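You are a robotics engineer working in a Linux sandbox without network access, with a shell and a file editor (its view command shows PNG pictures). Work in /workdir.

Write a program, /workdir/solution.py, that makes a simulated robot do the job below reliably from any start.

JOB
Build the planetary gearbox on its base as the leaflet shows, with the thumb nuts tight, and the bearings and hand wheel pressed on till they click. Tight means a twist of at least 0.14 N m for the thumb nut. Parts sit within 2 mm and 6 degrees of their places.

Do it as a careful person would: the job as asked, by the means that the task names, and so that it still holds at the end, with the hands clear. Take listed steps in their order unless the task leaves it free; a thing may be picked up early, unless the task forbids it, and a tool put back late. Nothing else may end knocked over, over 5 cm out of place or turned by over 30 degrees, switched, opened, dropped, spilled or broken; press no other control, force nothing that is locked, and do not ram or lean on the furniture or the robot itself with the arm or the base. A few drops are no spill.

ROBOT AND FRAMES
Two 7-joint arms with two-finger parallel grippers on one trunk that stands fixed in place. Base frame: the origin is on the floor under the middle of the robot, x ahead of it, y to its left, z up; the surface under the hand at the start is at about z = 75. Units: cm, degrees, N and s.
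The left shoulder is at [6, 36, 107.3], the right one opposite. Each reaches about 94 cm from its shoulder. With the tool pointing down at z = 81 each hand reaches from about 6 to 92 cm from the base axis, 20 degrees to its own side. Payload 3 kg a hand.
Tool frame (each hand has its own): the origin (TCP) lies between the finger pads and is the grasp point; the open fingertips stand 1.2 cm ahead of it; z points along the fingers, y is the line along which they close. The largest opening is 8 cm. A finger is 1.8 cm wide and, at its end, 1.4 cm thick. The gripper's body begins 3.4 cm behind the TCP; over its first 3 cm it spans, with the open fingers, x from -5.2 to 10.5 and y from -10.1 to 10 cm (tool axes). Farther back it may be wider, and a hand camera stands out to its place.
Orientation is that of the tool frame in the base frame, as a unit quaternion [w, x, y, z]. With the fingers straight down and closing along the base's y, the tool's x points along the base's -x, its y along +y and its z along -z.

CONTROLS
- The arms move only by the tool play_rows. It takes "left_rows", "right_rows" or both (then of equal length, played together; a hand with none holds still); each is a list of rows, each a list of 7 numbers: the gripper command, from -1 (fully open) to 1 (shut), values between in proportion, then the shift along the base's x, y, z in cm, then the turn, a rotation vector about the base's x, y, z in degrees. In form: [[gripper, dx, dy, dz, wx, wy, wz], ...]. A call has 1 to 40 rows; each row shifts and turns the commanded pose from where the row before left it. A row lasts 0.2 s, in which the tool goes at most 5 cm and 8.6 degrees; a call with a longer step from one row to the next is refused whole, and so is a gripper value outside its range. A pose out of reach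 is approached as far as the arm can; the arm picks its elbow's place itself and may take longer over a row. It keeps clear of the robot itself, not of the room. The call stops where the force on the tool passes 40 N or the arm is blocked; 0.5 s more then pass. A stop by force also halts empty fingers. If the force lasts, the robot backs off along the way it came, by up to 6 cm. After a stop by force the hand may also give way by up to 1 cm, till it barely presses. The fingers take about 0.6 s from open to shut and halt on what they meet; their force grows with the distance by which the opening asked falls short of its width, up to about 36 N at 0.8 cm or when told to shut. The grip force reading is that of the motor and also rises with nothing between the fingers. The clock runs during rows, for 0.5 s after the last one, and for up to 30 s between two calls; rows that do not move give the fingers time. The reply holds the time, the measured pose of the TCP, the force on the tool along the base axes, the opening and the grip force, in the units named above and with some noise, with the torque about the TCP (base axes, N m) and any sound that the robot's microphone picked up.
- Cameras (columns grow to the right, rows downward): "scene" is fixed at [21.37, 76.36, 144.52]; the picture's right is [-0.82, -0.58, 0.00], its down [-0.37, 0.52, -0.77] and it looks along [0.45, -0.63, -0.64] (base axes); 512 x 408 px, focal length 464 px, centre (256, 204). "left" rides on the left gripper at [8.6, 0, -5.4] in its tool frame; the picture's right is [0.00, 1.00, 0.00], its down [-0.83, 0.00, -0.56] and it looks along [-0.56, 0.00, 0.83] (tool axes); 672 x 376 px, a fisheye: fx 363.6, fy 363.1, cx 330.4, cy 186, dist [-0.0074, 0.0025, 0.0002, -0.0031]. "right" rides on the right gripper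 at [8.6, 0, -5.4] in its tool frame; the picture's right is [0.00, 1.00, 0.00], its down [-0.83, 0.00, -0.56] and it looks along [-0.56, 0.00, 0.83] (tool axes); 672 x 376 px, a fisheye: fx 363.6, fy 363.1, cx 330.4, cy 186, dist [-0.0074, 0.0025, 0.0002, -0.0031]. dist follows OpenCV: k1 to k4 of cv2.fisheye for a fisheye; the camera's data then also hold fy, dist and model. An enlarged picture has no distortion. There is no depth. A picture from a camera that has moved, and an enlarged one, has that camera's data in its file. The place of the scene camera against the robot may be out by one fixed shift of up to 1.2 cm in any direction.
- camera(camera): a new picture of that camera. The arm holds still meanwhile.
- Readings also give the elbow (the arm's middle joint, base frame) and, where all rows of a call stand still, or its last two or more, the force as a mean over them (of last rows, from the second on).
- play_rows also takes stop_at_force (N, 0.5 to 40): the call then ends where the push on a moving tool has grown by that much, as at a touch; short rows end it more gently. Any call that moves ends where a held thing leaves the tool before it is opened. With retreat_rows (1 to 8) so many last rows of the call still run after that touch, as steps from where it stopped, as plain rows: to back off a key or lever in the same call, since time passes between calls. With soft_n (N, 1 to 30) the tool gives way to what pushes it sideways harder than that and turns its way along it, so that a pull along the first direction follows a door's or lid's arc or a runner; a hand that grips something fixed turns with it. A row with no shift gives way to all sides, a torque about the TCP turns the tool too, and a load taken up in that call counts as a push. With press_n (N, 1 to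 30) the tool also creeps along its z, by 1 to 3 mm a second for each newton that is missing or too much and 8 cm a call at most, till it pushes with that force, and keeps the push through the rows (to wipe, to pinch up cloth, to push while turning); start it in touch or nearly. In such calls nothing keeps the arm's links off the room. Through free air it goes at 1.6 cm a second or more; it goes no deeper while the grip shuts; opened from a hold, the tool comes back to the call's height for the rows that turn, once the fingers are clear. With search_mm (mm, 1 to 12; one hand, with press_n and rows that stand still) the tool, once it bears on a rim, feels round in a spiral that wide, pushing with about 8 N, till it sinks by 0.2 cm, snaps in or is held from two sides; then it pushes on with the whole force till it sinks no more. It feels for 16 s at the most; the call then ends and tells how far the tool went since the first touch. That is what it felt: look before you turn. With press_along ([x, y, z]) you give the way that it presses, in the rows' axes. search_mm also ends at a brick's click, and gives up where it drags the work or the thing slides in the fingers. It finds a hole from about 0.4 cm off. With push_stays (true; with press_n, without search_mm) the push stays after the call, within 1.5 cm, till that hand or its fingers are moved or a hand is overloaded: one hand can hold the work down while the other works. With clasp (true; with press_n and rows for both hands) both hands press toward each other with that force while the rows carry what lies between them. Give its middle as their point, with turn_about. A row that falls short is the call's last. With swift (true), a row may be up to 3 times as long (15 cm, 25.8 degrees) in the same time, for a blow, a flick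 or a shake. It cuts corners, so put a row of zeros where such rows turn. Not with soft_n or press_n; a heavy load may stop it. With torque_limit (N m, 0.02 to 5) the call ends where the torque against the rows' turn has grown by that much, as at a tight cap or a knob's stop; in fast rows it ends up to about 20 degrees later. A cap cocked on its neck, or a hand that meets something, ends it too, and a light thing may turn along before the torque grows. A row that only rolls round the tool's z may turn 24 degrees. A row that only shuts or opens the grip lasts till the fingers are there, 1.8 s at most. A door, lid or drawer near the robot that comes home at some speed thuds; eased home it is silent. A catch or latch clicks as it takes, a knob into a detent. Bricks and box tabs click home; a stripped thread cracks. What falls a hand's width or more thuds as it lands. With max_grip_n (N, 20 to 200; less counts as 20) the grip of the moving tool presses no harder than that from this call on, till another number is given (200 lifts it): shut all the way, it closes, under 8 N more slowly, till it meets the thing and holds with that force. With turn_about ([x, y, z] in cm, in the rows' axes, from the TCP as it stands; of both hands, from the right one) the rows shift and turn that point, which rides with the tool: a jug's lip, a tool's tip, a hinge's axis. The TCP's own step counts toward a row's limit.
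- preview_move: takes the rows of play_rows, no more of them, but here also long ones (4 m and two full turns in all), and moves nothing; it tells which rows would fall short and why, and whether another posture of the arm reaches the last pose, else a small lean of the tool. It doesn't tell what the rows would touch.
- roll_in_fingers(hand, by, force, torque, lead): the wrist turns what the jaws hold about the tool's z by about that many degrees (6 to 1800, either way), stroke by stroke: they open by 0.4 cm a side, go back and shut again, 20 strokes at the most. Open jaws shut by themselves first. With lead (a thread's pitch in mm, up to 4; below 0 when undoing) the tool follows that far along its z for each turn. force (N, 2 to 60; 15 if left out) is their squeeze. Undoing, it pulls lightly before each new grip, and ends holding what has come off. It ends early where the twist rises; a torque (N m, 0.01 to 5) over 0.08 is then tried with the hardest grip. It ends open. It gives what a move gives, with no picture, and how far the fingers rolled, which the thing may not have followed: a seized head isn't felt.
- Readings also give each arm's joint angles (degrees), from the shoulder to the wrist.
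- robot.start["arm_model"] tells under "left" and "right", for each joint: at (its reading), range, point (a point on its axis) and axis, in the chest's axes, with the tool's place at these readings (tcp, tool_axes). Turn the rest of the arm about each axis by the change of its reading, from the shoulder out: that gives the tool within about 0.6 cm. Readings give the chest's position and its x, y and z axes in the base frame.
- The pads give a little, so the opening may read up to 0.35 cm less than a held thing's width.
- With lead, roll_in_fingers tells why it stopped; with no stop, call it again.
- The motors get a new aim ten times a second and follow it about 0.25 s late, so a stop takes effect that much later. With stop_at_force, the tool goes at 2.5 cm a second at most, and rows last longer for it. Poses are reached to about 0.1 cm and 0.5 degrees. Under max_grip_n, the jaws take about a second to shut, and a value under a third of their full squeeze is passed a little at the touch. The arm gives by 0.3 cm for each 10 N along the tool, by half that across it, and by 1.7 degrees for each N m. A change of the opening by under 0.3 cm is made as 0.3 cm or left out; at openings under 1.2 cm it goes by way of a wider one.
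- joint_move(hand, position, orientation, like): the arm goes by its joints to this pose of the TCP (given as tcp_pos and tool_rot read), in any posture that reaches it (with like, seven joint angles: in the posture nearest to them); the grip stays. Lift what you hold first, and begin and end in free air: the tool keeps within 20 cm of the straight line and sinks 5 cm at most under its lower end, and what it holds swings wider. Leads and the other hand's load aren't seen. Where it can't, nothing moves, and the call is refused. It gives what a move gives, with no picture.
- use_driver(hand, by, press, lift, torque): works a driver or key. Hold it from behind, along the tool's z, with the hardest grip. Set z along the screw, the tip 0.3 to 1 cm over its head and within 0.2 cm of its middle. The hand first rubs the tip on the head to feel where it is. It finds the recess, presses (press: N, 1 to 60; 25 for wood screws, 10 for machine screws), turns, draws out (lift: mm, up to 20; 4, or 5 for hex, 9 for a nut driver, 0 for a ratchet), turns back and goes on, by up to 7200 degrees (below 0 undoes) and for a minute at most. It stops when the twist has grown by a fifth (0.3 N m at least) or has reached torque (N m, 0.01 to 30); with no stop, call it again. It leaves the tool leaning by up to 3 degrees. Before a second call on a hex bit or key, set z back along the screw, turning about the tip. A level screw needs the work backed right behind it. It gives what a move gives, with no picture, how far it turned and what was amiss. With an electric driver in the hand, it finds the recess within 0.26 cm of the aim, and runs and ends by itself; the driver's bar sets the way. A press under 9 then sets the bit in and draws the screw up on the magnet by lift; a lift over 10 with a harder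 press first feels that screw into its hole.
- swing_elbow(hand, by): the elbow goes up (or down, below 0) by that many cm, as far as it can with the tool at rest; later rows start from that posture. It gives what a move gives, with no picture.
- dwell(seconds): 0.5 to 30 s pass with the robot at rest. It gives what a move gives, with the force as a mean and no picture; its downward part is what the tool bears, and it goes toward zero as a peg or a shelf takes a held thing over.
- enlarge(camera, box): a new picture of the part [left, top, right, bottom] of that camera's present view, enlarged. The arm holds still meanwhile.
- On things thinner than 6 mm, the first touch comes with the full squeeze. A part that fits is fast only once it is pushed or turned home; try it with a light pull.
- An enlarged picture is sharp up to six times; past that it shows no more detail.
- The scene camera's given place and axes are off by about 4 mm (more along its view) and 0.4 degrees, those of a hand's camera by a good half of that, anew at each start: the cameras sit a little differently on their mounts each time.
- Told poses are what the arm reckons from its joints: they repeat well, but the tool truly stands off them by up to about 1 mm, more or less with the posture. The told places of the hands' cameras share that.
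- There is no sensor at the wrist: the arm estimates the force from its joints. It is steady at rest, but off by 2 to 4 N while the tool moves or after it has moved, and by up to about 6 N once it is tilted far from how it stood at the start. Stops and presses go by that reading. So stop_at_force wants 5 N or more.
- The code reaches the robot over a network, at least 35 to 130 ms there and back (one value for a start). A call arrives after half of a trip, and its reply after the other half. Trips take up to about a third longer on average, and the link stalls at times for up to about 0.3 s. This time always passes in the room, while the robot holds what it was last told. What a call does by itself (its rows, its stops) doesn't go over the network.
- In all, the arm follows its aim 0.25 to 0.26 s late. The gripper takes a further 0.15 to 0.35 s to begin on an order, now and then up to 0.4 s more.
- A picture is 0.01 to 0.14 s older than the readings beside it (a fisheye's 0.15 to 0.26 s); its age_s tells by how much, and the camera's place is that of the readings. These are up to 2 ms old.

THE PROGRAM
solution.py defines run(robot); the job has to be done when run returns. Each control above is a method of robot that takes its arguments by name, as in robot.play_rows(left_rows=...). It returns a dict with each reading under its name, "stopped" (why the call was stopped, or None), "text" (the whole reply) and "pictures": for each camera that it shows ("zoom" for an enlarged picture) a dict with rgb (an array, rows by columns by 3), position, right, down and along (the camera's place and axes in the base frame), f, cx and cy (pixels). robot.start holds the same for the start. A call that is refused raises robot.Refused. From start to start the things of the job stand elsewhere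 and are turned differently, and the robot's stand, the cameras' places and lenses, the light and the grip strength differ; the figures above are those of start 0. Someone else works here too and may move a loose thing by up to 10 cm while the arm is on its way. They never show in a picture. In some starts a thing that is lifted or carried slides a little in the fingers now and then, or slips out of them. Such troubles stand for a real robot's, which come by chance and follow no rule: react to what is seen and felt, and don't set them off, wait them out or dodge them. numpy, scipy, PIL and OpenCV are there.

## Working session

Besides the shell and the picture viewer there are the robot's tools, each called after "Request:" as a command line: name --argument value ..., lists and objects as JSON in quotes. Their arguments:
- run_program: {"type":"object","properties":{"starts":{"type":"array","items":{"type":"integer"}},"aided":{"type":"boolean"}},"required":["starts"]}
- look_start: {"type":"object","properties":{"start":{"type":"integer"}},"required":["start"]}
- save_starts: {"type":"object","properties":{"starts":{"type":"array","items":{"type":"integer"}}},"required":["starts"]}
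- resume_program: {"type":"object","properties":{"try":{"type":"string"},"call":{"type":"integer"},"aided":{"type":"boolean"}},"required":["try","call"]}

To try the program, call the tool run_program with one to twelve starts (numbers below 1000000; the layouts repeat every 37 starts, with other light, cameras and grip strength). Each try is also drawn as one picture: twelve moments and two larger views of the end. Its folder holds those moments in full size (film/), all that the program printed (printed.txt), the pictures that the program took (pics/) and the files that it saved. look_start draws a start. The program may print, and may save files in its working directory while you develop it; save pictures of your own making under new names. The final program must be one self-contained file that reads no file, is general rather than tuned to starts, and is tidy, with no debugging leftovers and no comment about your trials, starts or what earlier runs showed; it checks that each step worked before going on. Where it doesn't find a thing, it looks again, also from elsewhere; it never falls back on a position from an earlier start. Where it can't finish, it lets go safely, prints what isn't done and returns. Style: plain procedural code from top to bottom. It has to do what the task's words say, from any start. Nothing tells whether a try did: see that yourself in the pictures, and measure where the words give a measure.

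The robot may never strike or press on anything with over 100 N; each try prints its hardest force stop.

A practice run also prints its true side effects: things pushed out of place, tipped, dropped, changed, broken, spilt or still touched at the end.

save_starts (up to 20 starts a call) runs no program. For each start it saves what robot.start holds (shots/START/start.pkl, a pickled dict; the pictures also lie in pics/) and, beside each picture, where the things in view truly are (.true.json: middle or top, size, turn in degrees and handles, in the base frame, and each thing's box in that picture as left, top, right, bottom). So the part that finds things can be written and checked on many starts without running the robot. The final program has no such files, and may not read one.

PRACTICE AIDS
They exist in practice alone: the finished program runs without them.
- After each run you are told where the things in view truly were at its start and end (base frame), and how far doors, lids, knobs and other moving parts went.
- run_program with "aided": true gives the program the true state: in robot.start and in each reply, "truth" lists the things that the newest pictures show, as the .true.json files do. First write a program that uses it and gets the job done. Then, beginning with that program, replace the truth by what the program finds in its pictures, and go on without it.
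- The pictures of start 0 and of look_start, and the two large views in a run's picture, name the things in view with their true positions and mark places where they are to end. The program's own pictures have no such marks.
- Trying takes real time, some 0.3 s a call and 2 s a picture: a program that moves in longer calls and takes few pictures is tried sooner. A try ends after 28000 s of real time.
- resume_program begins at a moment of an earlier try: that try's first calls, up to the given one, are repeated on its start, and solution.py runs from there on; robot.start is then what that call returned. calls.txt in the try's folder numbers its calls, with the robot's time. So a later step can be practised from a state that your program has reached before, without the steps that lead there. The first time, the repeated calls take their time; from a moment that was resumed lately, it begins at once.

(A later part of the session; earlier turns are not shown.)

```bash
cd /workdir && cat src/c_detect.py src/d_arm.py
```

```text
CELL = 0.25
GRID = np.dstack(np.meshgrid(np.arange(44, 108, CELL), np.arange(-72, 76, CELL), indexing="ij"))
# Per paint: its hue, how far the hue may be off, and the least saturation.
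HUES = {"yellow": (47, 14, 0.58), "orange": (17, 8, 0.65), "red": (0, 9, 0.65), "blue": (225, 20, 0.45),
        "green": (123, 25, 0.42), "teal": (175, 20, 0.5), "purple": (266, 20, 0.45), "brass": (35, 15, 0.45)}
# Per part: how many there are, and the patch it makes: paint, inner and outer radius, height.
KIT = {"base": (1, "black", 0, 3.0, 1.6), "bearing": (2, "rubber", 0.75, 1.3, 0.85),
       "output carrier": (1, "white", 0, 2.25, 1.5), "upper carrier": (1, "green", 0, 2.25, 0.6),
       "planet": (6, "yellow", 0, 0.9, 0.8), "sun gear": (1, "orange", 0, 0.9, 1.0), "input gear": (1, "red", 0, 0.9, 0.9),
       "ring gear": (2, "blue", 2.2, 3.1, 0.7), "spacer ring": (1, "white", 2.5, 3.1, 0.7), "cover": (1, "teal", 0, 3.0, 0.6),
       "thumb nut": (3, "black", 0, 1.1, 0.8), "hand wheel": (1, "purple", 0, 1.5, 1.0)}


def disc(radius):
    reach = int(np.ceil(radius))
    return (np.hypot(*np.mgrid[-reach:reach + 1, -reach:reach + 1]) <= radius).astype(np.uint8)


def grown(mask, radius):
    return cv2.distanceTransform((~mask).astype(np.uint8), cv2.DIST_L2, 5) <= radius


def table_scale(view):
    """Pixels to a cm on the table, in the middle of the picture."""
    return view["f"] * -view["axes"][2, 2] / (view["eye"][2] - TABLE)


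def layers(view):
    """Where the picture shows each paint, edges, and bare table or tray; "open" is where no finger is in the way."""
    if "layers" not in view:
        smooth = cv2.GaussianBlur(view["rgb"], (0, 0), 1)
        hue, saturation, value = cv2.cvtColor(smooth.astype(np.float32) / 255, cv2.COLOR_RGB2HSV).transpose(2, 0, 1)
        usual = cv2.medianBlur(smooth.max(2), 151) / 255
        level = np.log(cv2.GaussianBlur(value, (0, 0), 1) + 0.06)
        steepness = np.hypot(cv2.Sobel(level, -1, 1, 0), cv2.Sobel(level, -1, 0, 1)) / 8 * table_scale(view)
        found = {paint: (np.abs(wrap(hue - middle)) < off) & (saturation > least) & (value > 0.25 * usual)
                 for paint, (middle, off, least) in HUES.items()}
        found["black"] = (value < 0.45 * usual) & (value * saturation < 0.15 * usual)
        found["rubber"] = (value < 0.75 * cv2.morphologyEx(value, cv2.MORPH_CLOSE, disc(0.4 * table_scale(view)))) & (
            value < 0.8 * usual) & (value * saturation < 0.2 * usual)
        found["white"] = (value > 1.13 * usual) & (saturation < 0.2)
        found["clutter"] = (value < 0.45 * usual) | (saturation > 0.55)
        found["bare"] = (steepness < 0.6) & ~found["clutter"]
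        warmth = (smooth @ [1.0, 1.0, -2.0]) / (smooth.sum(2) + 10.0) * ~found["clutter"]
        nearby = [cv2.GaussianBlur(layer.astype(np.float32), (0, 0), 25) for layer in (warmth, ~found["clutter"])]
        found["warmth"] = np.clip((warmth - nearby[0] / (nearby[1] + 0.01)) / 0.03, -1, 1) * ~found["clutter"]
        found["open"] = ~grown(backdrop(view, view["carried"])[0] > 0, 22)
        view["layers"] = {name: layer * found["open"] for name, layer in found.items()}
    return view["layers"]


def on_grid(view, picture, height):
    """The picture as it falls on the grid's cells at the given height."""
    pixels = project(view, np.dstack([GRID, np.full(GRID.shape[:2], height)])).astype(np.float32)
    return cv2.remap(picture.astype(np.float32), pixels, None, cv2.INTER_LINEAR)


def mosaic(views, pictures, height):
    """One picture for each view, put together on the grid, each cell from the nearest camera that sees it."""
    distances = [np.linalg.norm(GRID - view["eye"][:2], axis=2) + 1e3 * (on_grid(view, layers(view)["open"], height) < 0.99)
                 for view in views]
    return np.choose(np.argmin(distances, 0), [on_grid(view, picture, height) for view, picture in zip(views, pictures)])


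def peaks(response, least, apart):
    """The grid cells at which the response has its peaks, the highest first."""
    cells = np.argwhere((response > least) & (response >= cv2.dilate(response, disc(3))))
    chosen = []
    for cell in cells[np.argsort(-response[tuple(cells.T)])]:
        if all(np.linalg.norm(cell - other) * CELL > apart for other in chosen):
            chosen.append(cell)
    return [tuple(cell) for cell in chosen]


def find_front_edge(views):
    """The x at which the table begins."""
    bare = mosaic(views, [layers(view)["bare"] for view in views], TABLE)
    seen = mosaic(views, [layers(view)["open"] for view in views], TABLE)
    return float(GRID[np.argmax(bare.sum(1) / (seen.sum(1) + 1) > 0.6), 0, 0])


def find_trays(views):
    """The trays, which are bluer than the table round them."""
    warmth = mosaic(views, [layers(view)["warmth"] for view in views], TABLE + 0.7)
    offsets = np.dstack(np.mgrid[-88:89, -88:89]) * CELL
    best, angles = np.zeros_like(warmth), np.zeros_like(warmth)
    for angle in range(-90, 90):
        outside = (np.abs(offsets @ turn(angle)[:2, :2]) - [10.5, 17.0]).max(2)
        kernel = outside * np.exp(-(outside / 0.7) ** 2)
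        kernel = np.where(kernel > 0, kernel / kernel[kernel > 0].sum(), kernel / -kernel[kernel < 0].sum())
        response = cv2.filter2D(warmth, -1, kernel, borderType=cv2.BORDER_CONSTANT)
        angles[response > best] = angle
        best = np.maximum(best, response)
    return [thing("tray", [*GRID[cell], TABLE], angles[cell]) for cell in peaks(best, 0.6, 19)[:2]]


def floor_at(trays, place):
    return TRAY if any((np.abs((place[:2] - tray["p"][:2]) @ tray["R"][:2, :2]) < [10.0, 16.55]).all() for tray in trays) else TABLE


def patches(view, kind, front):
    """Places on the table where the picture has a patch of the part's paint and size."""
    count, paint, inner, outer, height = KIT[kind]
    radius = np.hypot(*np.mgrid[-24:25, -24:25]) * CELL
    body = (radius >= inner) & (radius <= outer)
    around = ((radius > 1.3 * outer + 0.5) & (radius < 1.3 * outer + 1.5)) | (radius < inner - 1)
    response = cv2.filter2D(on_grid(view, layers(view)[paint], TRAY + height), -1, body / body.sum() - around / around.sum())
    cells = peaks(response * (GRID[..., 0] > front) * (GRID[..., 0] < 96), 0.25, 1.5 * outer)
    return [GRID[cell] for cell in cells[:count + (2 if outer > 2 else 8)]]


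def paint_agreement(view, part, others):
    """Near 1 where the part's paint fills its shape in the picture, and ends at its outline."""
    masks, paint = layers(view), KIT[part["kind"]][1]
    index, table = render(view, [part, *others])
    shape = (table[:, 2] == 1)[index]
    scale = view["f"] / np.linalg.norm(part["p"] - view["eye"])
    around = grown(shape, 0.6 * scale) & ~grown(shape, 0.25 * scale)
    painted = shape & (table[:, 1] == PAINT_NUMBER[paint])[index]
    agreement = masks[paint][painted].sum() / (painted.sum() + 1) - masks[paint][around].sum() / (around.sum() + 1)
    if part["kind"] == "thumb nut":
        core = grown(shape & (table[:, 1] == PAINT_NUMBER["brass"])[index], 2)
        agreement *= min(1, 0.3 + 5 * masks["brass"][core].sum() / (core.sum() + 1))
    return float(agreement)


def find_parts(views, wanted, trays, front, known=()):
    """Finds in wide pictures up to wanted[kind] parts of each kind, apart from the known ones."""
    sightings = []
    for view in views:
        for kind in wanted:
            for place in patches(view, kind, front):
                if all(np.linalg.norm(place - other["p"][:2]) > KIT[other["kind"]][3] for other in known):
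                    part = match(view, thing(kind, [*place, floor_at(trays, place)]), trays, 0.5 + KIT[kind][3] / 6)
                    sightings.append(part | dict(score=part["score"] * paint_agreement(view, part, trays)))
    parts = []
    for part in sorted(sightings, key=score_of, reverse=True):
        apart = all(np.linalg.norm((part["p"] - other["p"])[:2]) > KIT[part["kind"]][3] + KIT[other["kind"]][3] - 0.6 for other in parts)
        if part["score"] > 0.22 and apart and sum(other["kind"] == part["kind"] for other in parts) < wanted[part["kind"]]:
            parts.append(part)
    return parts


def map_table(views, things, front):
    """Which cells are bare once the given things are away, and points on top of all else that lies about."""
    shapes = [render(view, things)[0] > 0 for view in views]
    explained = [grown(shape, 0.7 * table_scale(view)) for view, shape in zip(views, shapes)]
    on_table = GRID[..., 0] > front
    bare = mosaic(views, [layers(view)["bare"] | mask for view, mask in zip(views, explained)], TRAY) > 0.5
    clutter = mosaic(views, [layers(view)["clutter"] & ~mask for view, mask in zip(views, explained)], TRAY) > 0.5
    clutter = cv2.morphologyEx((clutter & on_table).astype(np.uint8), cv2.MORPH_CLOSE, disc(2))
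    depth = cv2.distanceTransform(clutter, cv2.DIST_L2, 5) * CELL
    return bare & on_table, np.dstack([GRID, TABLE + np.clip(3 * depth - 1, 0.7, 4.5)])[depth > 0]


DOWN = np.diag([-1.0, 1.0, -1.0])
TIP = 1.2
CRUISE = 87.5
SIDES = {"left": 1, "right": -1}


class Setback(Exception):
    """The present try at a step has failed, and the step is to be begun again."""


def note(job, reply):
    job.now.update(reply)
    if any(line.startswith("heard") and ("snap" in line or "click" in line) for line in reply["text"].splitlines()):
        job.clicked = True
    return reply


def holder(job):
    """The hand that holds a part, if any."""
    return next((hand for hand in SIDES if job.arms[hand].held), None)


def tool_axes(yaw, lean=0.0):
    """Fingers down; at yaw 0 the camera is on the robot's side, and a lean above 0 is toward the camera."""
    return turn(yaw) @ turn(-lean, "y") @ DOWN


def tool_pose(job, hand):
    w, x, y, z = job.now[hand + "_tool_rot"]
    return np.array(job.now[hand + "_tcp_pos"], float), Rotation.from_quat([x, y, z, w]).as_matrix()


def force_on(job, hand):
    return np.array(job.now[hand + "_wrist_force"], float)


def held_part(job, hand):
    """Where the thing in this hand is now."""
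    place, axes = tool_pose(job, hand)
    held = job.arms[hand].held
    return held | dict(p=place + axes @ held["p"], R=axes @ held["R"])


def take_hold(job, hand, part):
    place, axes = tool_pose(job, hand)
    job.arms[hand].held = part | dict(p=(part["p"] - place) @ axes, R=axes.T @ part["R"])


def resume_aim(job, hand):
    """Takes the commanded pose to be the measured one, as it is after a stop."""
    arm = job.arms[hand]
    arm.p, arm.R = tool_pose(job, hand)
    arm.yaw += wrap(bearing_of(arm.R[:, 1]) - 90 - arm.yaw)
    arm.lean = float(np.degrees(np.arcsin(arm.R[:, 2] @ toward(arm.yaw))))


def rest(job, hand):
    note(job, job.robot.dwell(seconds=0.5))
    resume_aim(job, hand)
    held = job.arms[hand].held
    if held and job.now[hand + "_gripper_width"] < GRIPS[held["kind"]][0] - 0.55:
        job.arms[hand].held, job.dropped = None, True
        raise Setback(f"the {held['kind']} slipped out of the fingers")


def play(job, hand, steps, **options):
    rows = [[job.arms[hand].jaws, *map(float, step)] for step in steps]
    return note(job, job.robot.play_rows(**{hand + "_rows": rows}, **options))


def glide(job, hand, place, yaw=None, lean=None, pace=4.0, **options):
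    """A straight move, `pace` cm a row. Tells whether it got to its end."""
    arm = job.arms[hand]
    start = np.array([*arm.p, arm.yaw, arm.lean])
    end = np.array([*place, arm.yaw if yaw is None else yaw, arm.lean if lean is None else lean])
    count = int(np.ceil(max(np.linalg.norm((end - start)[:3]) / pace, np.linalg.norm((end - start)[3:]) / 7.5, 1)))
    share = np.ones(count) if count < 3 or pace < 1 else np.array([0.3, 0.7, *np.ones(count - 1), 0.7, 0.3])
    points = start + np.outer(np.cumsum(share) / share.sum(), end - start)
    for i in range(0, len(points), 40):
        steps = []
        for point in points[i:i + 40]:
            axes = tool_axes(*point[3:])
            steps.append([*(point[:3] - arm.p), *Rotation.from_matrix(axes @ arm.R.T).as_rotvec(degrees=True)])
            arm.p, arm.R, arm.yaw, arm.lean = point[:3], axes, point[3], point[4]
        reply = play(job, hand, steps, **options)
        if reply["stopped"] or "out of reach" in reply["text"]:
            arm.yaw = min(points[i:i + 40, 3], key=lambda y: abs(wrap(bearing_of(tool_pose(job, hand)[1][:, 1]) - 90 - y)))
            rest(job, hand)
            return False
    return True


def spin(job, hand, by):
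    """Turns the upright tool about its own axis, anticlockwise from above."""
    arm, count = job.arms[hand], int(abs(by) // 22) + 1
    if play(job, hand, [[0, 0, 0, 0, 0, by / count]] * count)["stopped"]:
        arm.yaw += by / 2
        set_jaws(job, hand, job.now[hand + "_gripper_width"] + 0.8 * (not arm.held))
        rest(job, hand)
        raise Setback(f"the {hand} hand met something as it turned")
    arm.yaw += by
    arm.R = turn(by) @ arm.R


def set_jaws(job, hand, opening):
    job.arms[hand].jaws = float(np.clip(1 - opening / 4, -1, 1))
    play(job, hand, np.zeros((3, 6)))
    return job.now[hand + "_gripper_width"]


def spare_reach(job, hand, tip, axes):
    """How much farther from the shoulder the wrist could be."""
    flange = tip - (20.7 + TIP) * axes[:, 2] - job.arms[hand].shoulder
    axial = flange @ axes[:, 2]
    return 71.9 - float(np.hypot(axial, np.sqrt(flange @ flange - axial ** 2) - 8.8))


def outward_yaw(job, hand, place):
    """The yaw that turns the camera to the arm's shoulder."""
    return bearing_of(place - job.arms[hand].shoulder)


def distance_from(job, hand, place):
    return np.linalg.norm(place[..., :2] - job.arms[hand].shoulder[:2], axis=-1)


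def within_reach(job, hand, place, yaw, lean):
    """The place, drawn toward the shoulder as far as the arm needs."""
    axes = tool_axes(yaw, lean)
    return place - toward(outward_yaw(job, hand, place), max(0.6 - spare_reach(job, hand, place + TIP * axes[:, 2], axes), 0))


def travel(job, hand, place, yaw, lean=0.0, height=CRUISE):
    """Goes up to `height`, across, and down to the place, or as near to it as the arm reaches."""
    arm, place = job.arms[hand], within_reach(job, hand, np.array(place, float), yaw, lean)
    if arm.p[2] < height - 0.5:
        glide(job, hand, within_reach(job, hand, np.array([*arm.p[:2], height]), arm.yaw, arm.lean), pace=2.5)
    above = within_reach(job, hand, np.array([*place[:2], max(height, place[2])]), yaw, lean)
    way = np.linspace([*arm.p, arm.yaw, arm.lean], [*above, yaw, lean], 12)
    # A leaning hand reaches less far at other yaws, so it may have to turn upright and nearer to the shoulder.
    short = max(np.linalg.norm(within_reach(job, hand, point[:3], *point[3:]) - point[:3]) for point in way[1:-1])
    if short > 0.3:
        for point in way[[0, -1]]:
            inward = toward(outward_yaw(job, hand, point[:3]), max(distance_from(job, hand, point) - 77, 0))
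            glide(job, hand, point[:3] - inward, point[3], 0)
    arrived = glide(job, hand, above, yaw, lean) and (place[2] > height - 0.1 or glide(job, hand, place, pace=2.0))
    rest(job, hand)
    if not arrived:
        raise Setback(f"the {hand} hand did not get to {place.round()}")


def park(job, hand):
    if not job.arms[hand].parked:
        travel(job, hand, [58, 45 * SIDES[hand], 104], 0)
        job.arms[hand].parked = True


def call_on(job, hand):
    """Gets the other hand out of this one's way."""
    park(job, "left" if hand == "right" else "right")
    job.arms[hand].parked = False


def remounted(view, mount):
    """The view with its camera's pose corrected for how the camera sits on its mount."""
    eye, axes = view["told"]
    error = Rotation.from_rotvec(mount[3:] @ axes, degrees=True).as_matrix()
    return view | dict(eye=eye + mount[:3] @ axes, axes=axes @ error.T)


def take_picture(job, hand, box):
    picture = job.robot.enlarge(camera=hand, box=[int(v) for v in box])["pictures"]["zoom"]
    left, _, right = np.linalg.svd(np.array([picture["right"], picture["down"], picture["along"]], float))
    place, axes = tool_pose(job, hand)
    width = job.now[hand + "_gripper_width"]
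    fingers = [dict(kind="finger", p=place + axes @ [0, side * width / 2, TIP], R=axes @ np.diag([-side, side, -1.0]))
               for side in (1, -1)]
    view = dict(rgb=picture["rgb"], told=(np.array(picture["position"], float), left @ right), f=picture["f"],
                centre=np.array([picture["cx"], picture["cy"]]) - 0.5, gradients={}, fingers=fingers, hand=hand,
                carried=[held_part(job, hand)] if job.arms[hand].held else [])
    return remounted(view, job.arms[hand].mount)


def look(job, hand, centre, radius):
    """An enlarged picture of what lies within `radius` of `centre`."""
    arm = job.arms[hand]
    place, axes = tool_pose(job, hand)
    ray = arm.lens_axes @ ((centre - place) @ axes - arm.lens_place)
    off_axis = np.hypot(ray[0], ray[1]) + 1e-9
    middle = arm.lens_centre + arm.lens_f * np.arctan2(off_axis, ray[2]) * ray[:2] / off_axis
    half = np.clip(arm.lens_f * np.arctan(radius / np.linalg.norm(ray)), 54, arm.lens_size[1] / 2)
    middle = np.clip(middle, half, arm.lens_size - half)
    return take_picture(job, hand, (*(middle - half), *(middle + half)))


def new_job(robot):
    job = SimpleNamespace(robot=robot, now=dict(robot.start), arms={}, clicked=False, stale=True, dropped=False, base_lost=False,
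                          base_near=False, base=None, stack=[], loose=[], trays=[], stands=[])
    for hand in SIDES:
        picture = robot.start["pictures"][hand]
        place, axes = tool_pose(job, hand)
        job.arms[hand] = SimpleNamespace(
            yaw=0.0, jaws=-1.0, held=None, grip=None, tries=0, parked=False, calibrated=False, mount=np.zeros(6),
            lens_place=(picture["position"] - place) @ axes,
            lens_axes=np.array([picture["right"], picture["down"], picture["along"]]) @ axes, lens_f=picture["f"],
            lens_centre=np.array([picture["cx"], picture["cy"]]), lens_size=np.array(picture["rgb"].shape[1::-1]),
            shoulder=np.array(robot.start["chest position"]) + robot.start["arm_model"][hand]["point"][0])
        resume_aim(job, hand)
    return job
```

```bash
cd /workdir && cat src/e_plan.py src/f_survey.py
```

```text
# Boxes in the tool frame: from x, to x, from y, to y, and how far above the fingertips each begins.
FINGER_BOXES = np.array([[-0.9, 0.9, 0.0, 1.45, 0.0], [-0.9, 0.9, 0.3, 2.05, 1.7], [-0.9, 0.9, 0.8, 2.6, 2.5],
                         [-1.1, 1.1, 1.0, 2.65, 3.3]])
BODY_BOXES = np.array([[-1.97, 1.97, -10.1, 10.1, 4.6], [-5.2, 0, -2.5, 2.5, 5.7], [7.0, 10.5, -3.0, 3.0, 4.6],
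                       [0, 10.5, -3.0, 3.0, 7.6]])
# Per part: the width gripped, the hand's yaws against the part's, the farthest offset along the pads,
# and the heights of the fingertips over the part's underside, the best first.
GRIPS = {"bearing": (3.0, (0,), 0.45, (0.2, 0.42)),
         "output carrier": (4.5, range(0, 120, 5), 0.45, (1.1,)),
         "upper carrier": (4.5, range(0, 360, 10), 0.45, (0.2, 0.4)),
         "planet": (1.86, (10, 30), 0.3, (0.3, 0.55)),
         "sun gear": (0.89, (0, 90, 180, 270), 0.3, (1.45,)),
         "input gear": (0.96, (0, 10, 20, 30), 0.0, (2.4,)),
         "ring gear": (5.96, (0, 60), 0.6, (0.3,)),
         "spacer ring": (5.96, (0, 60), 0.6, (0.25,)),
         "cover": (5.96, (0, 60), 0.6, (0.2,)),
         "thumb nut": (2.12, (0,), 0.3, (0.5,)),
         "hand wheel": (2.96, (0,), 0.3, (0.8,))}
YAW_RANGE = {"left": (-195, 105), "right": (-105, 195)}
SMALL_LEANS = (0, 4, -4, 7, -8, 10, -12)
LARGE_LEANS = (0, 6, -6, 12, -12, -18, -24, -30, -36, -42)


def surface_points(kind):
    points = []
    grid = np.mgrid[-6:6.1:0.6, -6:6.1:0.6].reshape(2, -1).T
    for solid in SHAPES[kind]:
        rim = np.vstack([loop[::2] for loop in solid["points"]])
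        inside = [point for point in grid
                  if sum(cv2.pointPolygonTest(loop.astype(np.float32), point, False) > 0 for loop in solid["loops"]) == 1]
        points.append(np.pad(np.vstack([rim, *inside]), ((0, 0), (0, 1)), constant_values=solid["top"]))
        for level in np.arange(solid["top"] - 0.7, solid["foot"] + 0.7, -0.7):
            points.append(np.pad(rim, ((0, 0), (0, 1)), constant_values=level))
    return np.vstack(points)


SURFACES = {kind: surface_points(kind) for kind in SHAPES}


def surface_of(part):
    return SURFACES[part["kind"]] @ part["R"].T + part["p"]


def height_of(part):
    return max(solid["top"] for solid in SHAPES[part["kind"]])


def middle_of(part):
    return part["p"] + part["R"][:, 2] * height_of(part) / 2


def radius_of(part):
    return float(np.linalg.norm(surface_of(part) - middle_of(part), axis=1).max())


def neighbours(job, part):
    near = [other for other in (job.base, *job.stack, *job.loose, *job.stands)
            if other and other is not part and np.linalg.norm(other["p"] - part["p"]) < 18]
    return near + job.trays


def obstacles(job, place, part):
    """Points on all but the part that a hand might touch whose fingertips are at the place."""
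    things = [other for other in neighbours(job, dict(p=place)) if other is not part]
    points = np.vstack([job.clutter, *map(surface_of, things)])
    distance = np.linalg.norm((points - place)[:, :2], axis=1)
    return points[(distance < 13) & (points[:, 2] > place[2] + np.where(distance < 7.5, -0.8, 1.2))]


def clearance(points, tip, axes, shut, opened):
    """The least gap between the points and a hand that comes straight down to `tip` and moves its fingers there."""
    if not len(points):
        return 9.0
    x, y, z = ((points - tip) @ axes).T
    y = np.abs(y)
    boxes = np.vstack([FINGER_BOXES + [0, 0, shut / 2, opened / 2, 0], BODY_BOXES]).T[:, :, None]
    passed = x + np.maximum(-z - boxes[4], 0) * axes[2, 0] / axes[2, 2]
    gaps = [boxes[0] - np.maximum(x, passed), np.minimum(x, passed) - boxes[1], boxes[2] - y, y - boxes[3], boxes[4] + z]
    return float(np.max(gaps, 0).min())


def like_yaws(pose):
    """The yaws at which a part would be as good as in this pose."""
    return yaw_of(pose) + np.array(pose.get("turns", np.arange(0, 360, SYMMETRY.get(pose["kind"], 10))))


def fingertips(part, grip, yaw):
    return part["p"] + grip.height * UP - toward(yaw, grip.offset)


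def best_approach(job, hand, pose, grip, points, gap, liked=None):
    """Of the yaws that give this grip on a part in this pose: the best one's merit, its clearance, and the yaw."""
    width = GRIPS[pose["kind"]][0]
    outward = outward_yaw(job, hand, pose["p"])
    low, high = np.add(YAW_RANGE[hand], outward)
    liked = outward if liked is None else liked
    best = (-np.inf, -np.inf, None)
    yaws = low + (like_yaws(pose) + grip.turn - low) % 360
    for yaw in sorted(yaws[yaws < high], key=lambda y: abs(y - liked)):
        cost = 0.15 * ((yaw - liked) / 90) ** 2
        tip, axes = fingertips(pose, grip, yaw), tool_axes(yaw, grip.lean)
        if 0.45 - cost > best[0] and spare_reach(job, hand, tip, axes) > 0.8:
            room = clearance(points, tip, axes, width, width + gap)
            if pose["kind"] in ("planet", "ring gear", "spacer ring", "cover"):
                own = surface_of(pose | dict(R=turn(yaw - grip.turn)))
                jutting = own[np.abs((own - tip) @ axes[:, 1]) > width / 2 + 0.05]
                room = min(room, 0.1 + clearance(jutting, tip, axes, width, width + gap))
            best = max(best, (min(room, 0.45) - cost - 3 * max(0.15 - room, 0), room, yaw))
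    return best


def plan_grip(job, hand, part, goal, leans, least_room=0.03):
    """A grip that has room both where the part lies and where it goes, or None."""
    _, turns, farthest, heights = GRIPS[part["kind"]]
    offsets = np.arange(-farthest, farthest + 0.01, 0.15)
    if goal.get("centred"):
        offsets, leans = (0,), (0,)
    grips = [SimpleNamespace(turn=angle, offset=offset - 0.01 * lean, height=height + 0.014 * abs(lean), lean=lean,
                             cost=0.25 * offset ** 2 + 0.015 * abs(lean) + 0.6 * (height - heights[0]))
             for angle in turns for offset in offsets for height in heights for lean in leans]
    here, there = [obstacles(job, end["p"] + heights[0] * UP, part) for end in (part, goal)]
    best, best_merit = None, -np.inf
    for grip in sorted(grips, key=lambda g: g.cost):
        if 0.9 - grip.cost <= best_merit + 0.03:
            break
        take_merit, take_room, grip.take_yaw = best_approach(job, hand, part, grip, here, 0.9)
        if take_room > least_room and take_merit + 0.45 - grip.cost > best_merit:
            liked = grip.take_yaw if abs(grip.lean) > 12 else None
            put_merit, put_room, grip.put_yaw = best_approach(job, hand, goal, grip, there, 0.45, liked)
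            if put_room > 0.03 and put_merit + take_merit - grip.cost > best_merit:
                best, best_merit = grip, put_merit + take_merit - grip.cost
                grip.rooms = (take_room, put_room)
    return best


def free_spots(job, part, hands):
    """Poses for the part on bare table or tray, the easiest for these hands first."""
    free = (job.bare & (GRID[..., 0] > job.front + 1)).astype(np.uint8)
    for other in (job.base, *job.loose, *job.stands, *job.trays):
        if other is not part:
            outline = (SHAPES[other["kind"]][other["kind"] == "output carrier"]["loops"][0] @ other["R"][:2, :2].T
                       + other["p"][:2] - GRID[0, 0]) / CELL
            cv2.drawContours(free, [outline[:, ::-1].round().astype(np.int32)], 0, 0, 4 if other["kind"] == "tray" else -1)
    room = cv2.distanceTransform(free, cv2.DIST_L2, 5) * CELL - np.linalg.norm(SURFACES[part["kind"]][:, :2], axis=1).max()
    merit = 50 + np.minimum(room, 3.5) - 0.02 * np.linalg.norm(GRID - part["p"][:2], axis=2)
    merit -= 0.5 * np.maximum(11 - np.linalg.norm(GRID - job.base["p"][:2], axis=2), 0)
    for hand, far in zip(hands, (77, 77 + 5 * (hands[0] != hands[1]))):
        merit -= 0.6 * np.maximum(distance_from(job, hand, GRID) - far, 0)
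    merit *= room > 0.3
    spots = []
    while len(spots) < 10 and merit.max() > 0:
        place = GRID[np.unravel_index(merit.argmax(), merit.shape)]
        spots.append(thing(part["kind"], [*place, floor_at(job.trays, place)]) | dict(turns=np.arange(0, 360, 10)))
        merit *= np.linalg.norm(GRID - place, axis=2) > 2.5
    return spots


# Where the hands go for wide pictures: x, y to the hand's own side, and yaw. The second round is for what is missing.
SURVEY_ROUNDS = [{"left": [(62, 22, 0), (62, 50, 0)], "right": [(62, 5, 0), (62, 33, 0)]},
                 {"left": [(74, 10, 0), (74, 38, 0), (68, 62, 0)], "right": [(74, 18, 0), (72, 48, 0)]}]
WIDE_BOX = (170, 0, 490, 320)


def wide_views(job, poses):
    views = []
    for hand in SIDES:
        call_on(job, hand)
        if job.arms[hand].jaws > -1 and not job.arms[hand].held:
            glide(job, hand, [*job.arms[hand].p[:2], max(job.arms[hand].p[2], CRUISE)])
            set_jaws(job, hand, 8)
        for x, y, yaw in poses[hand]:
            travel(job, hand, [x, y * SIDES[hand], 106], yaw)
            views.append(take_picture(job, hand, WIDE_BOX))
    return views


def still_loose(job):
    """How many parts of each kind should be lying about."""
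    taken = [part["kind"] for part in (job.base, *job.stack, *(arm.held for arm in job.arms.values())) if part]
    return {kind: entry[0] - taken.count(kind) for kind, entry in KIT.items() if entry[0] > taken.count(kind)}


def carried_along(job, base):
    """The built parts as they would stand with the base in this pose."""
    change = base["R"] @ job.base["R"].T
    return [part | dict(p=base["p"] + change @ (part["p"] - job.base["p"]), R=change @ part["R"]) for part in job.stack]


def shift_base(job, base):
    """The base, and with it all that is built on it, has been seen in a new pose."""
    for part, carried in zip(job.stack, carried_along(job, base)):
        part.update(carried)
    job.base.update(base)


def find_base(job, view, span, turns):
    """The base as this picture shows it, within `span` of where it is thought to be."""
    trials = []
    for angle in turns:
        base = job.base | dict(R=turn(angle) @ job.base["R"])
        trials.append(search(view, base, carried_along(job, base) + view["carried"], span, step=max(0.1, span / 30)))
    trials.sort(key=score_of)
    return max((fit([view], base, carried_along(job, base) + view["carried"], rise=0.1, reach=0.4) for base in trials[-4:]), key=score_of)


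def take_stock(job, views):
    """Finds the trays, the loose parts and the clutter anew. Tells whether every part was seen."""
    if job.base_lost:
        base = max((find_base(job, view, 12, range(-180, 180, 6)) for view in views), key=score_of)
        if base["score"] > 0.45:
            shift_base(job, base)
            job.base_lost = job.base_near = False
    views = [view | dict(carried=view["carried"] + job.stack) for view in views]
    job.front, job.trays = find_front_edge(views), find_trays(views)
    wanted = still_loose(job)
    job.loose = find_parts(views, wanted, job.trays, job.front, [job.base] if job.base else [])
    complete = len(job.loose) == sum(wanted.values())
    job.base = job.base or next((part for part in job.loose if part["kind"] == "base"), None)
    job.loose = [part for part in job.loose if part is not job.base]
    things = [part for part in (job.base, *job.stack, *job.loose, *job.stands, *job.trays) if part]
    job.bare, job.clutter = map_table(views, things, job.front)
    return complete and not job.base_lost


def survey(job):
    views = []
    for poses in SURVEY_ROUNDS:
        views += wide_views(job, poses)
        if take_stock(job, views):
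            break
    if not job.base or job.base_lost:
        raise Setback("the base is not to be seen")
    job.stale = False


def solve_mount(views, part, others):
    """Finds the camera's mount error from views of one level part. Gives it with the part's pose."""
    x = np.zeros(12 + 3 * len(views))
    spread = [0.3] * 3 + [0.4] * 3 + [2, 2, 0.08, 0.03, 0.03, 10] + [0.02] * (3 * len(views))
    for reach in (0.5, 0.4, 0.3, 0.25, 0.2, 0.12, 0.08, 0.06, 0.05):
        rows, offsets, weights = [], [], []
        for i, view in enumerate(views):
            view = remounted(view, x[:6])
            trial = moved(part, x[6:12] + [*x[12 + 3 * i:15 + 3 * i], 0, 0, 0])
            edges = visible_edges(view, trial, backdrop(view, others))
            offset, weight = measure_edges(view, edges, reach)
            block = np.zeros((len(offset), len(x)))
            block[:, :6] = -(pose_rows(edges, dict(p=view["eye"])).reshape(-1, 3) @ view["axes"].T).reshape(-1, 6)
            block[:, 6:12] = pose_rows(edges, trial)
            block[:, 12 + 3 * i:15 + 3 * i] = edges["slope"]
            rows.append(block / edges["scale"])
            offsets.append(offset / edges["scale"])
            weights.append(weight)
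        x += robust_solve(np.vstack(rows), np.concatenate(offsets), np.concatenate(weights), reach / 3, spread, x)
    return x[:6], moved(part, x[6:12])


def calibrate(job, hand):
    """Looks at a large part from three sides, to learn how the hand's camera sits on its mount."""
    large = [job.base, *(part for part in job.loose if part["kind"] in ("ring gear", "cover"))]
    part = min(large, key=lambda p: distance_from(job, hand, p["p"]) - 12 * (p is job.base))
    others, views = neighbours(job, part), []
    call_on(job, hand)
    for angle, height, back in ((0, 93, 3), (-80, 88, 0), (80, 88, 0)):
        yaw = outward_yaw(job, hand, part["p"]) + angle
        travel(job, hand, [*(part["p"] - toward(yaw, back))[:2], height], yaw)
        views.append(look(job, hand, middle_of(part), min(radius_of(part) + 1, 7.5)))
    seen = [fit([view], search(view, part, others, 0.8), others) for view in views]
    mount, pose = solve_mount(views, part | dict(p=np.mean([p["p"] for p in seen], 0)), others)
    if min(fit([remounted(view, mount)], pose, others, slide=0.02)["score"] for view in views) < 0.35:
        job.stale = True
        raise Setback(f"the {part['kind']} did not show clearly")
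    job.arms[hand].mount, job.arms[hand].calibrated = mount, True
    part.update(pose)
```

```bash
cd /workdir && cat src/g_handle.py
```

```text
NEARBY = np.array([[0, 0, 0], [0, 1, 0], [0, -1, 0], [1.6, 0, 0], [-1.6, 0, 0]])


def measure_part(job, hand, part, span):
    """Measures a lying part from where the hand is, within `span` of where it is thought to be."""
    view, others = look(job, hand, middle_of(part), radius_of(part) + span), neighbours(job, part)
    turns = (-10, -5, 0, 5, 10) if part["kind"] in SYMMETRY else (0,)
    seen = best_fit(view, search(view, part, others, span, turns), others, 0.1 * NEARBY, rise=0.03)
    if span > 0.5:
        seen = likeliest_turn(view, seen, others)
    if seen["score"] < 0.45:
        job.stale = True
        raise Setback(f"the {part['kind']} is not where it was")
    part.update(seen)


def measure_held(job, hand):
    """Measures how the held thing sits in the fingers; it may have slid in them."""
    held, axes = held_part(job, hand), tool_pose(job, hand)[1]
    view = look(job, hand, middle_of(held) - 0.2 * UP, radius_of(held) + 0.5)
    aside = 0.11 * NEARBY @ axes.T
    shifts = [shift - slide * UP for slide in (0, 0.25, 0.5, -0.25, 0.75, 1.0) for shift in aside[:3 if slide else 5]]
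    seen = best_fit(view, held, neighbours(job, held), shifts, rise=0.15, tilt=2)
    if seen["score"] < 0.4:
        rest(job, hand)
        raise Setback(f"the {held['kind']} does not show clearly in the fingers")
    if held["kind"] == "sun gear":
        # Of the turns at which the teeth look alike, it has the one that lays its square flat on the pads.
        seen["R"] = min((seen["R"] @ turn(angle) for angle in range(0, 360, 40)),
                        key=lambda R: abs(wrap(bearing_of(R[:, 0]) - bearing_of(axes[:, 1]), 90)))
    if convincing(seen):
        take_hold(job, hand, seen)


def tool_place(part, grip, yaw):
    return fingertips(part, grip, yaw) - TIP * tool_axes(yaw, grip.lean)[:, 2]


def find_grip(job, hand, part, goal, leans):
    """The best grip; where the part lies cramped, one that may brush past a rim or a lead."""
    return plan_grip(job, hand, part, goal, leans) or plan_grip(job, hand, part, goal, leans, -0.25)


def pick_up(job, hand, part, goal, grip):
    """Takes the part with about the given grip, which a closer look may change."""
    arm, width = job.arms[hand], GRIPS[part["kind"]][0]
    call_on(job, hand)
    travel(job, hand, [*part["p"][:2], CRUISE], grip.take_yaw, grip.lean)
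    measure_part(job, hand, part, 0.9)
    grip = find_grip(job, hand, part, goal, sorted({grip.lean, 0.7 * grip.lean, np.clip(1.15 * grip.lean, -43, 12)}))
    if not grip:
        raise Setback(f"there is no room to grip the {part['kind']}")
    set_jaws(job, hand, width + 0.9)
    place = tool_place(part, grip, grip.take_yaw)
    travel(job, hand, place + (height_of(part) - grip.height + 0.8) * UP, grip.take_yaw, grip.lean, arm.p[2])
    before = yaw_of(part)
    measure_part(job, hand, part, 0.3)
    yaw = grip.take_yaw + wrap(yaw_of(part) - before)
    place = tool_place(part, grip, yaw)
    glide(job, hand, [*place[:2], arm.p[2] - 0.3], yaw, grip.lean, pace=0.3)
    if not glide(job, hand, place, pace=0.3, stop_at_force=9) and arm.p[2] > place[2] + 0.25:
        raise Setback(f"the fingers met something beside the {part['kind']}")
    if abs(set_jaws(job, hand, 0) - width + 0.15) > 0.4:
        set_jaws(job, hand, width + 0.9)
        raise Setback(f"the fingers did not close on the {part['kind']}")
    off_middle = (tool_pose(job, hand)[0] - part["p"]) @ arm.R[:, 1]
    take_hold(job, hand, part | dict(p=part["p"] + off_middle * arm.R[:, 1]))
    arm.grip, arm.tries = grip, 0
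    job.loose = [other for other in job.loose if other is not part]
    if part["kind"] == "output carrier" and not job.stands:
        job.stands.append(thing("stand", part["p"]))
    glide(job, hand, place + 3 * UP, pace=1.0)
    rest(job, hand)
    measure_held(job, hand)


def hold_pose(job, hand, goal):
    """The place and yaw of the tool that bring the held thing to the goal."""
    held, grip = job.arms[hand].held, job.arms[hand].grip
    yaw = grip.put_yaw
    if held["kind"] in SYMMETRY:
        yaw += min(wrap(like_yaws(goal) - bearing_of(tool_axes(yaw, grip.lean) @ held["R"][:, 0])), key=abs)
    return goal["p"] - tool_axes(yaw, grip.lean) @ held["p"], yaw


def aim_at(job, hand, goal):
    """Chooses the yaw at which the hand, gripping as it does, puts its part at the goal. Tells whether there is one."""
    arm = job.arms[hand]
    points = obstacles(job, goal["p"] + arm.grip.height * UP, None)
    _, room, yaw = best_approach(job, hand, goal, arm.grip, points, 0.45, arm.grip.put_yaw)
    arm.grip.put_yaw = yaw if room > 0 else arm.grip.put_yaw
    return room > 0


def carry_to(job, hand, goal, above=0.0, **options):
    place, yaw = hold_pose(job, hand, goal)
    return glide(job, hand, place + above * UP, yaw, job.arms[hand].grip.lean, **options)


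def miss(job, hand, goal):
    return held_part(job, hand)["p"] - goal["p"]


def safe_height(job, hand):
    """A height of the tool at which it and what it holds pass over the gearbox."""
    arm = job.arms[hand]
    top = max(part["p"][2] + height_of(part) for part in (job.base, *job.stack))
    hang = arm.held["p"][2] + radius_of(arm.held) * np.sin(np.radians(abs(arm.grip.lean))) if arm.held else 0
    return top + 1.2 + max(TIP, hang)


def let_go(job, hand):
    """Opens the fingers a little and draws them up. Gives the thing where it was left."""
    arm = job.arms[hand]
    part, arm.held = held_part(job, hand), None
    set_jaws(job, hand, max(GRIPS[part["kind"]][0] + 0.45, 1.3))
    glide(job, hand, arm.p + 1.2 * UP, pace=0.4)
    glide(job, hand, [*arm.p[:2], max(86.0, arm.p[2] + 1)], pace=2.0)
    return part


def set_down(job, hand, spot):
    place, yaw = hold_pose(job, hand, spot)
    travel(job, hand, place + 2 * UP, yaw, job.arms[hand].grip.lean, safe_height(job, hand))
    try:
        measure_held(job, hand)
    except Setback:
        if not job.arms[hand].held:
            raise
    carry_to(job, hand, spot, 0.6, pace=0.5, stop_at_force=9)
    carry_to(job, hand, spot, 0.0, pace=0.12, stop_at_force=7)
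    part = let_go(job, hand)
    job.loose.append(thing(part["kind"], [*part["p"][:2], spot["p"][2]], yaw_of(part)))


def put_away(job, hand):
    """Sets the held part down on a free spot."""
    for spot in free_spots(job, held_part(job, hand), (hands_for(job, job.base["p"], 200)[0], hand)):
        if aim_at(job, hand, spot):
            return set_down(job, hand, spot)
    raise Setback("there is no free spot to set a part down")


def hands_for(job, place, farthest):
    """The hands that have the place within that distance of their shoulder, the nearer first."""
    return sorted((hand for hand in SIDES if distance_from(job, hand, place) < farthest), key=lambda h: distance_from(job, h, place))


def plan_ferry(job, part, goal, builders, leans):
    """A hand, a spot and a grip to bring the part to where a builder can take it on to its goal, or None."""
    without = SimpleNamespace(**vars(job) | dict(loose=[other for other in job.loose if other is not part]))
    for builder in builders:
        for hand in hands_for(job, part["p"], 94):
            for spot in free_spots(job, part, (builder, hand)):
                grip = find_grip(job, hand, part, spot, LARGE_LEANS)
                if grip and plan_grip(without, builder, thing(part["kind"], spot["p"], grip.put_yaw - grip.turn), goal, leans):
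                    return hand, spot, grip


def fetch(job, goal):
    """Gets a part for the goal into a hand that can put it there, and gives that hand."""
    hand = holder(job)
    if hand:
        job.arms[hand].tries += 1
        if job.arms[hand].tries < 3 and aim_at(job, hand, goal):
            return hand
        put_away(job, hand)
    for leans, farthest in ((SMALL_LEANS, 83), (SMALL_LEANS, 83), (LARGE_LEANS, 88), (LARGE_LEANS, 88)):
        builders = hands_for(job, goal["p"], farthest)
        parts = [part for part in job.loose if part["kind"] == goal["kind"]]
        if not builders or not parts:
            continue
        parts.sort(key=lambda part: distance_from(job, builders[0], part["p"]))
        for hand in builders:
            for part in parts:
                grip = plan_grip(job, hand, part, goal, leans)
                if grip:
                    pick_up(job, hand, part, goal, grip)
                    return hand
        ferry = plan_ferry(job, parts[0], goal, builders, leans)
        if ferry:
            hand, spot, grip = ferry
            pick_up(job, hand, parts[0], spot, grip)
            set_down(job, hand, spot)
    job.dropped = True
    raise Setback(f"no {goal['kind']} is to be had")
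```

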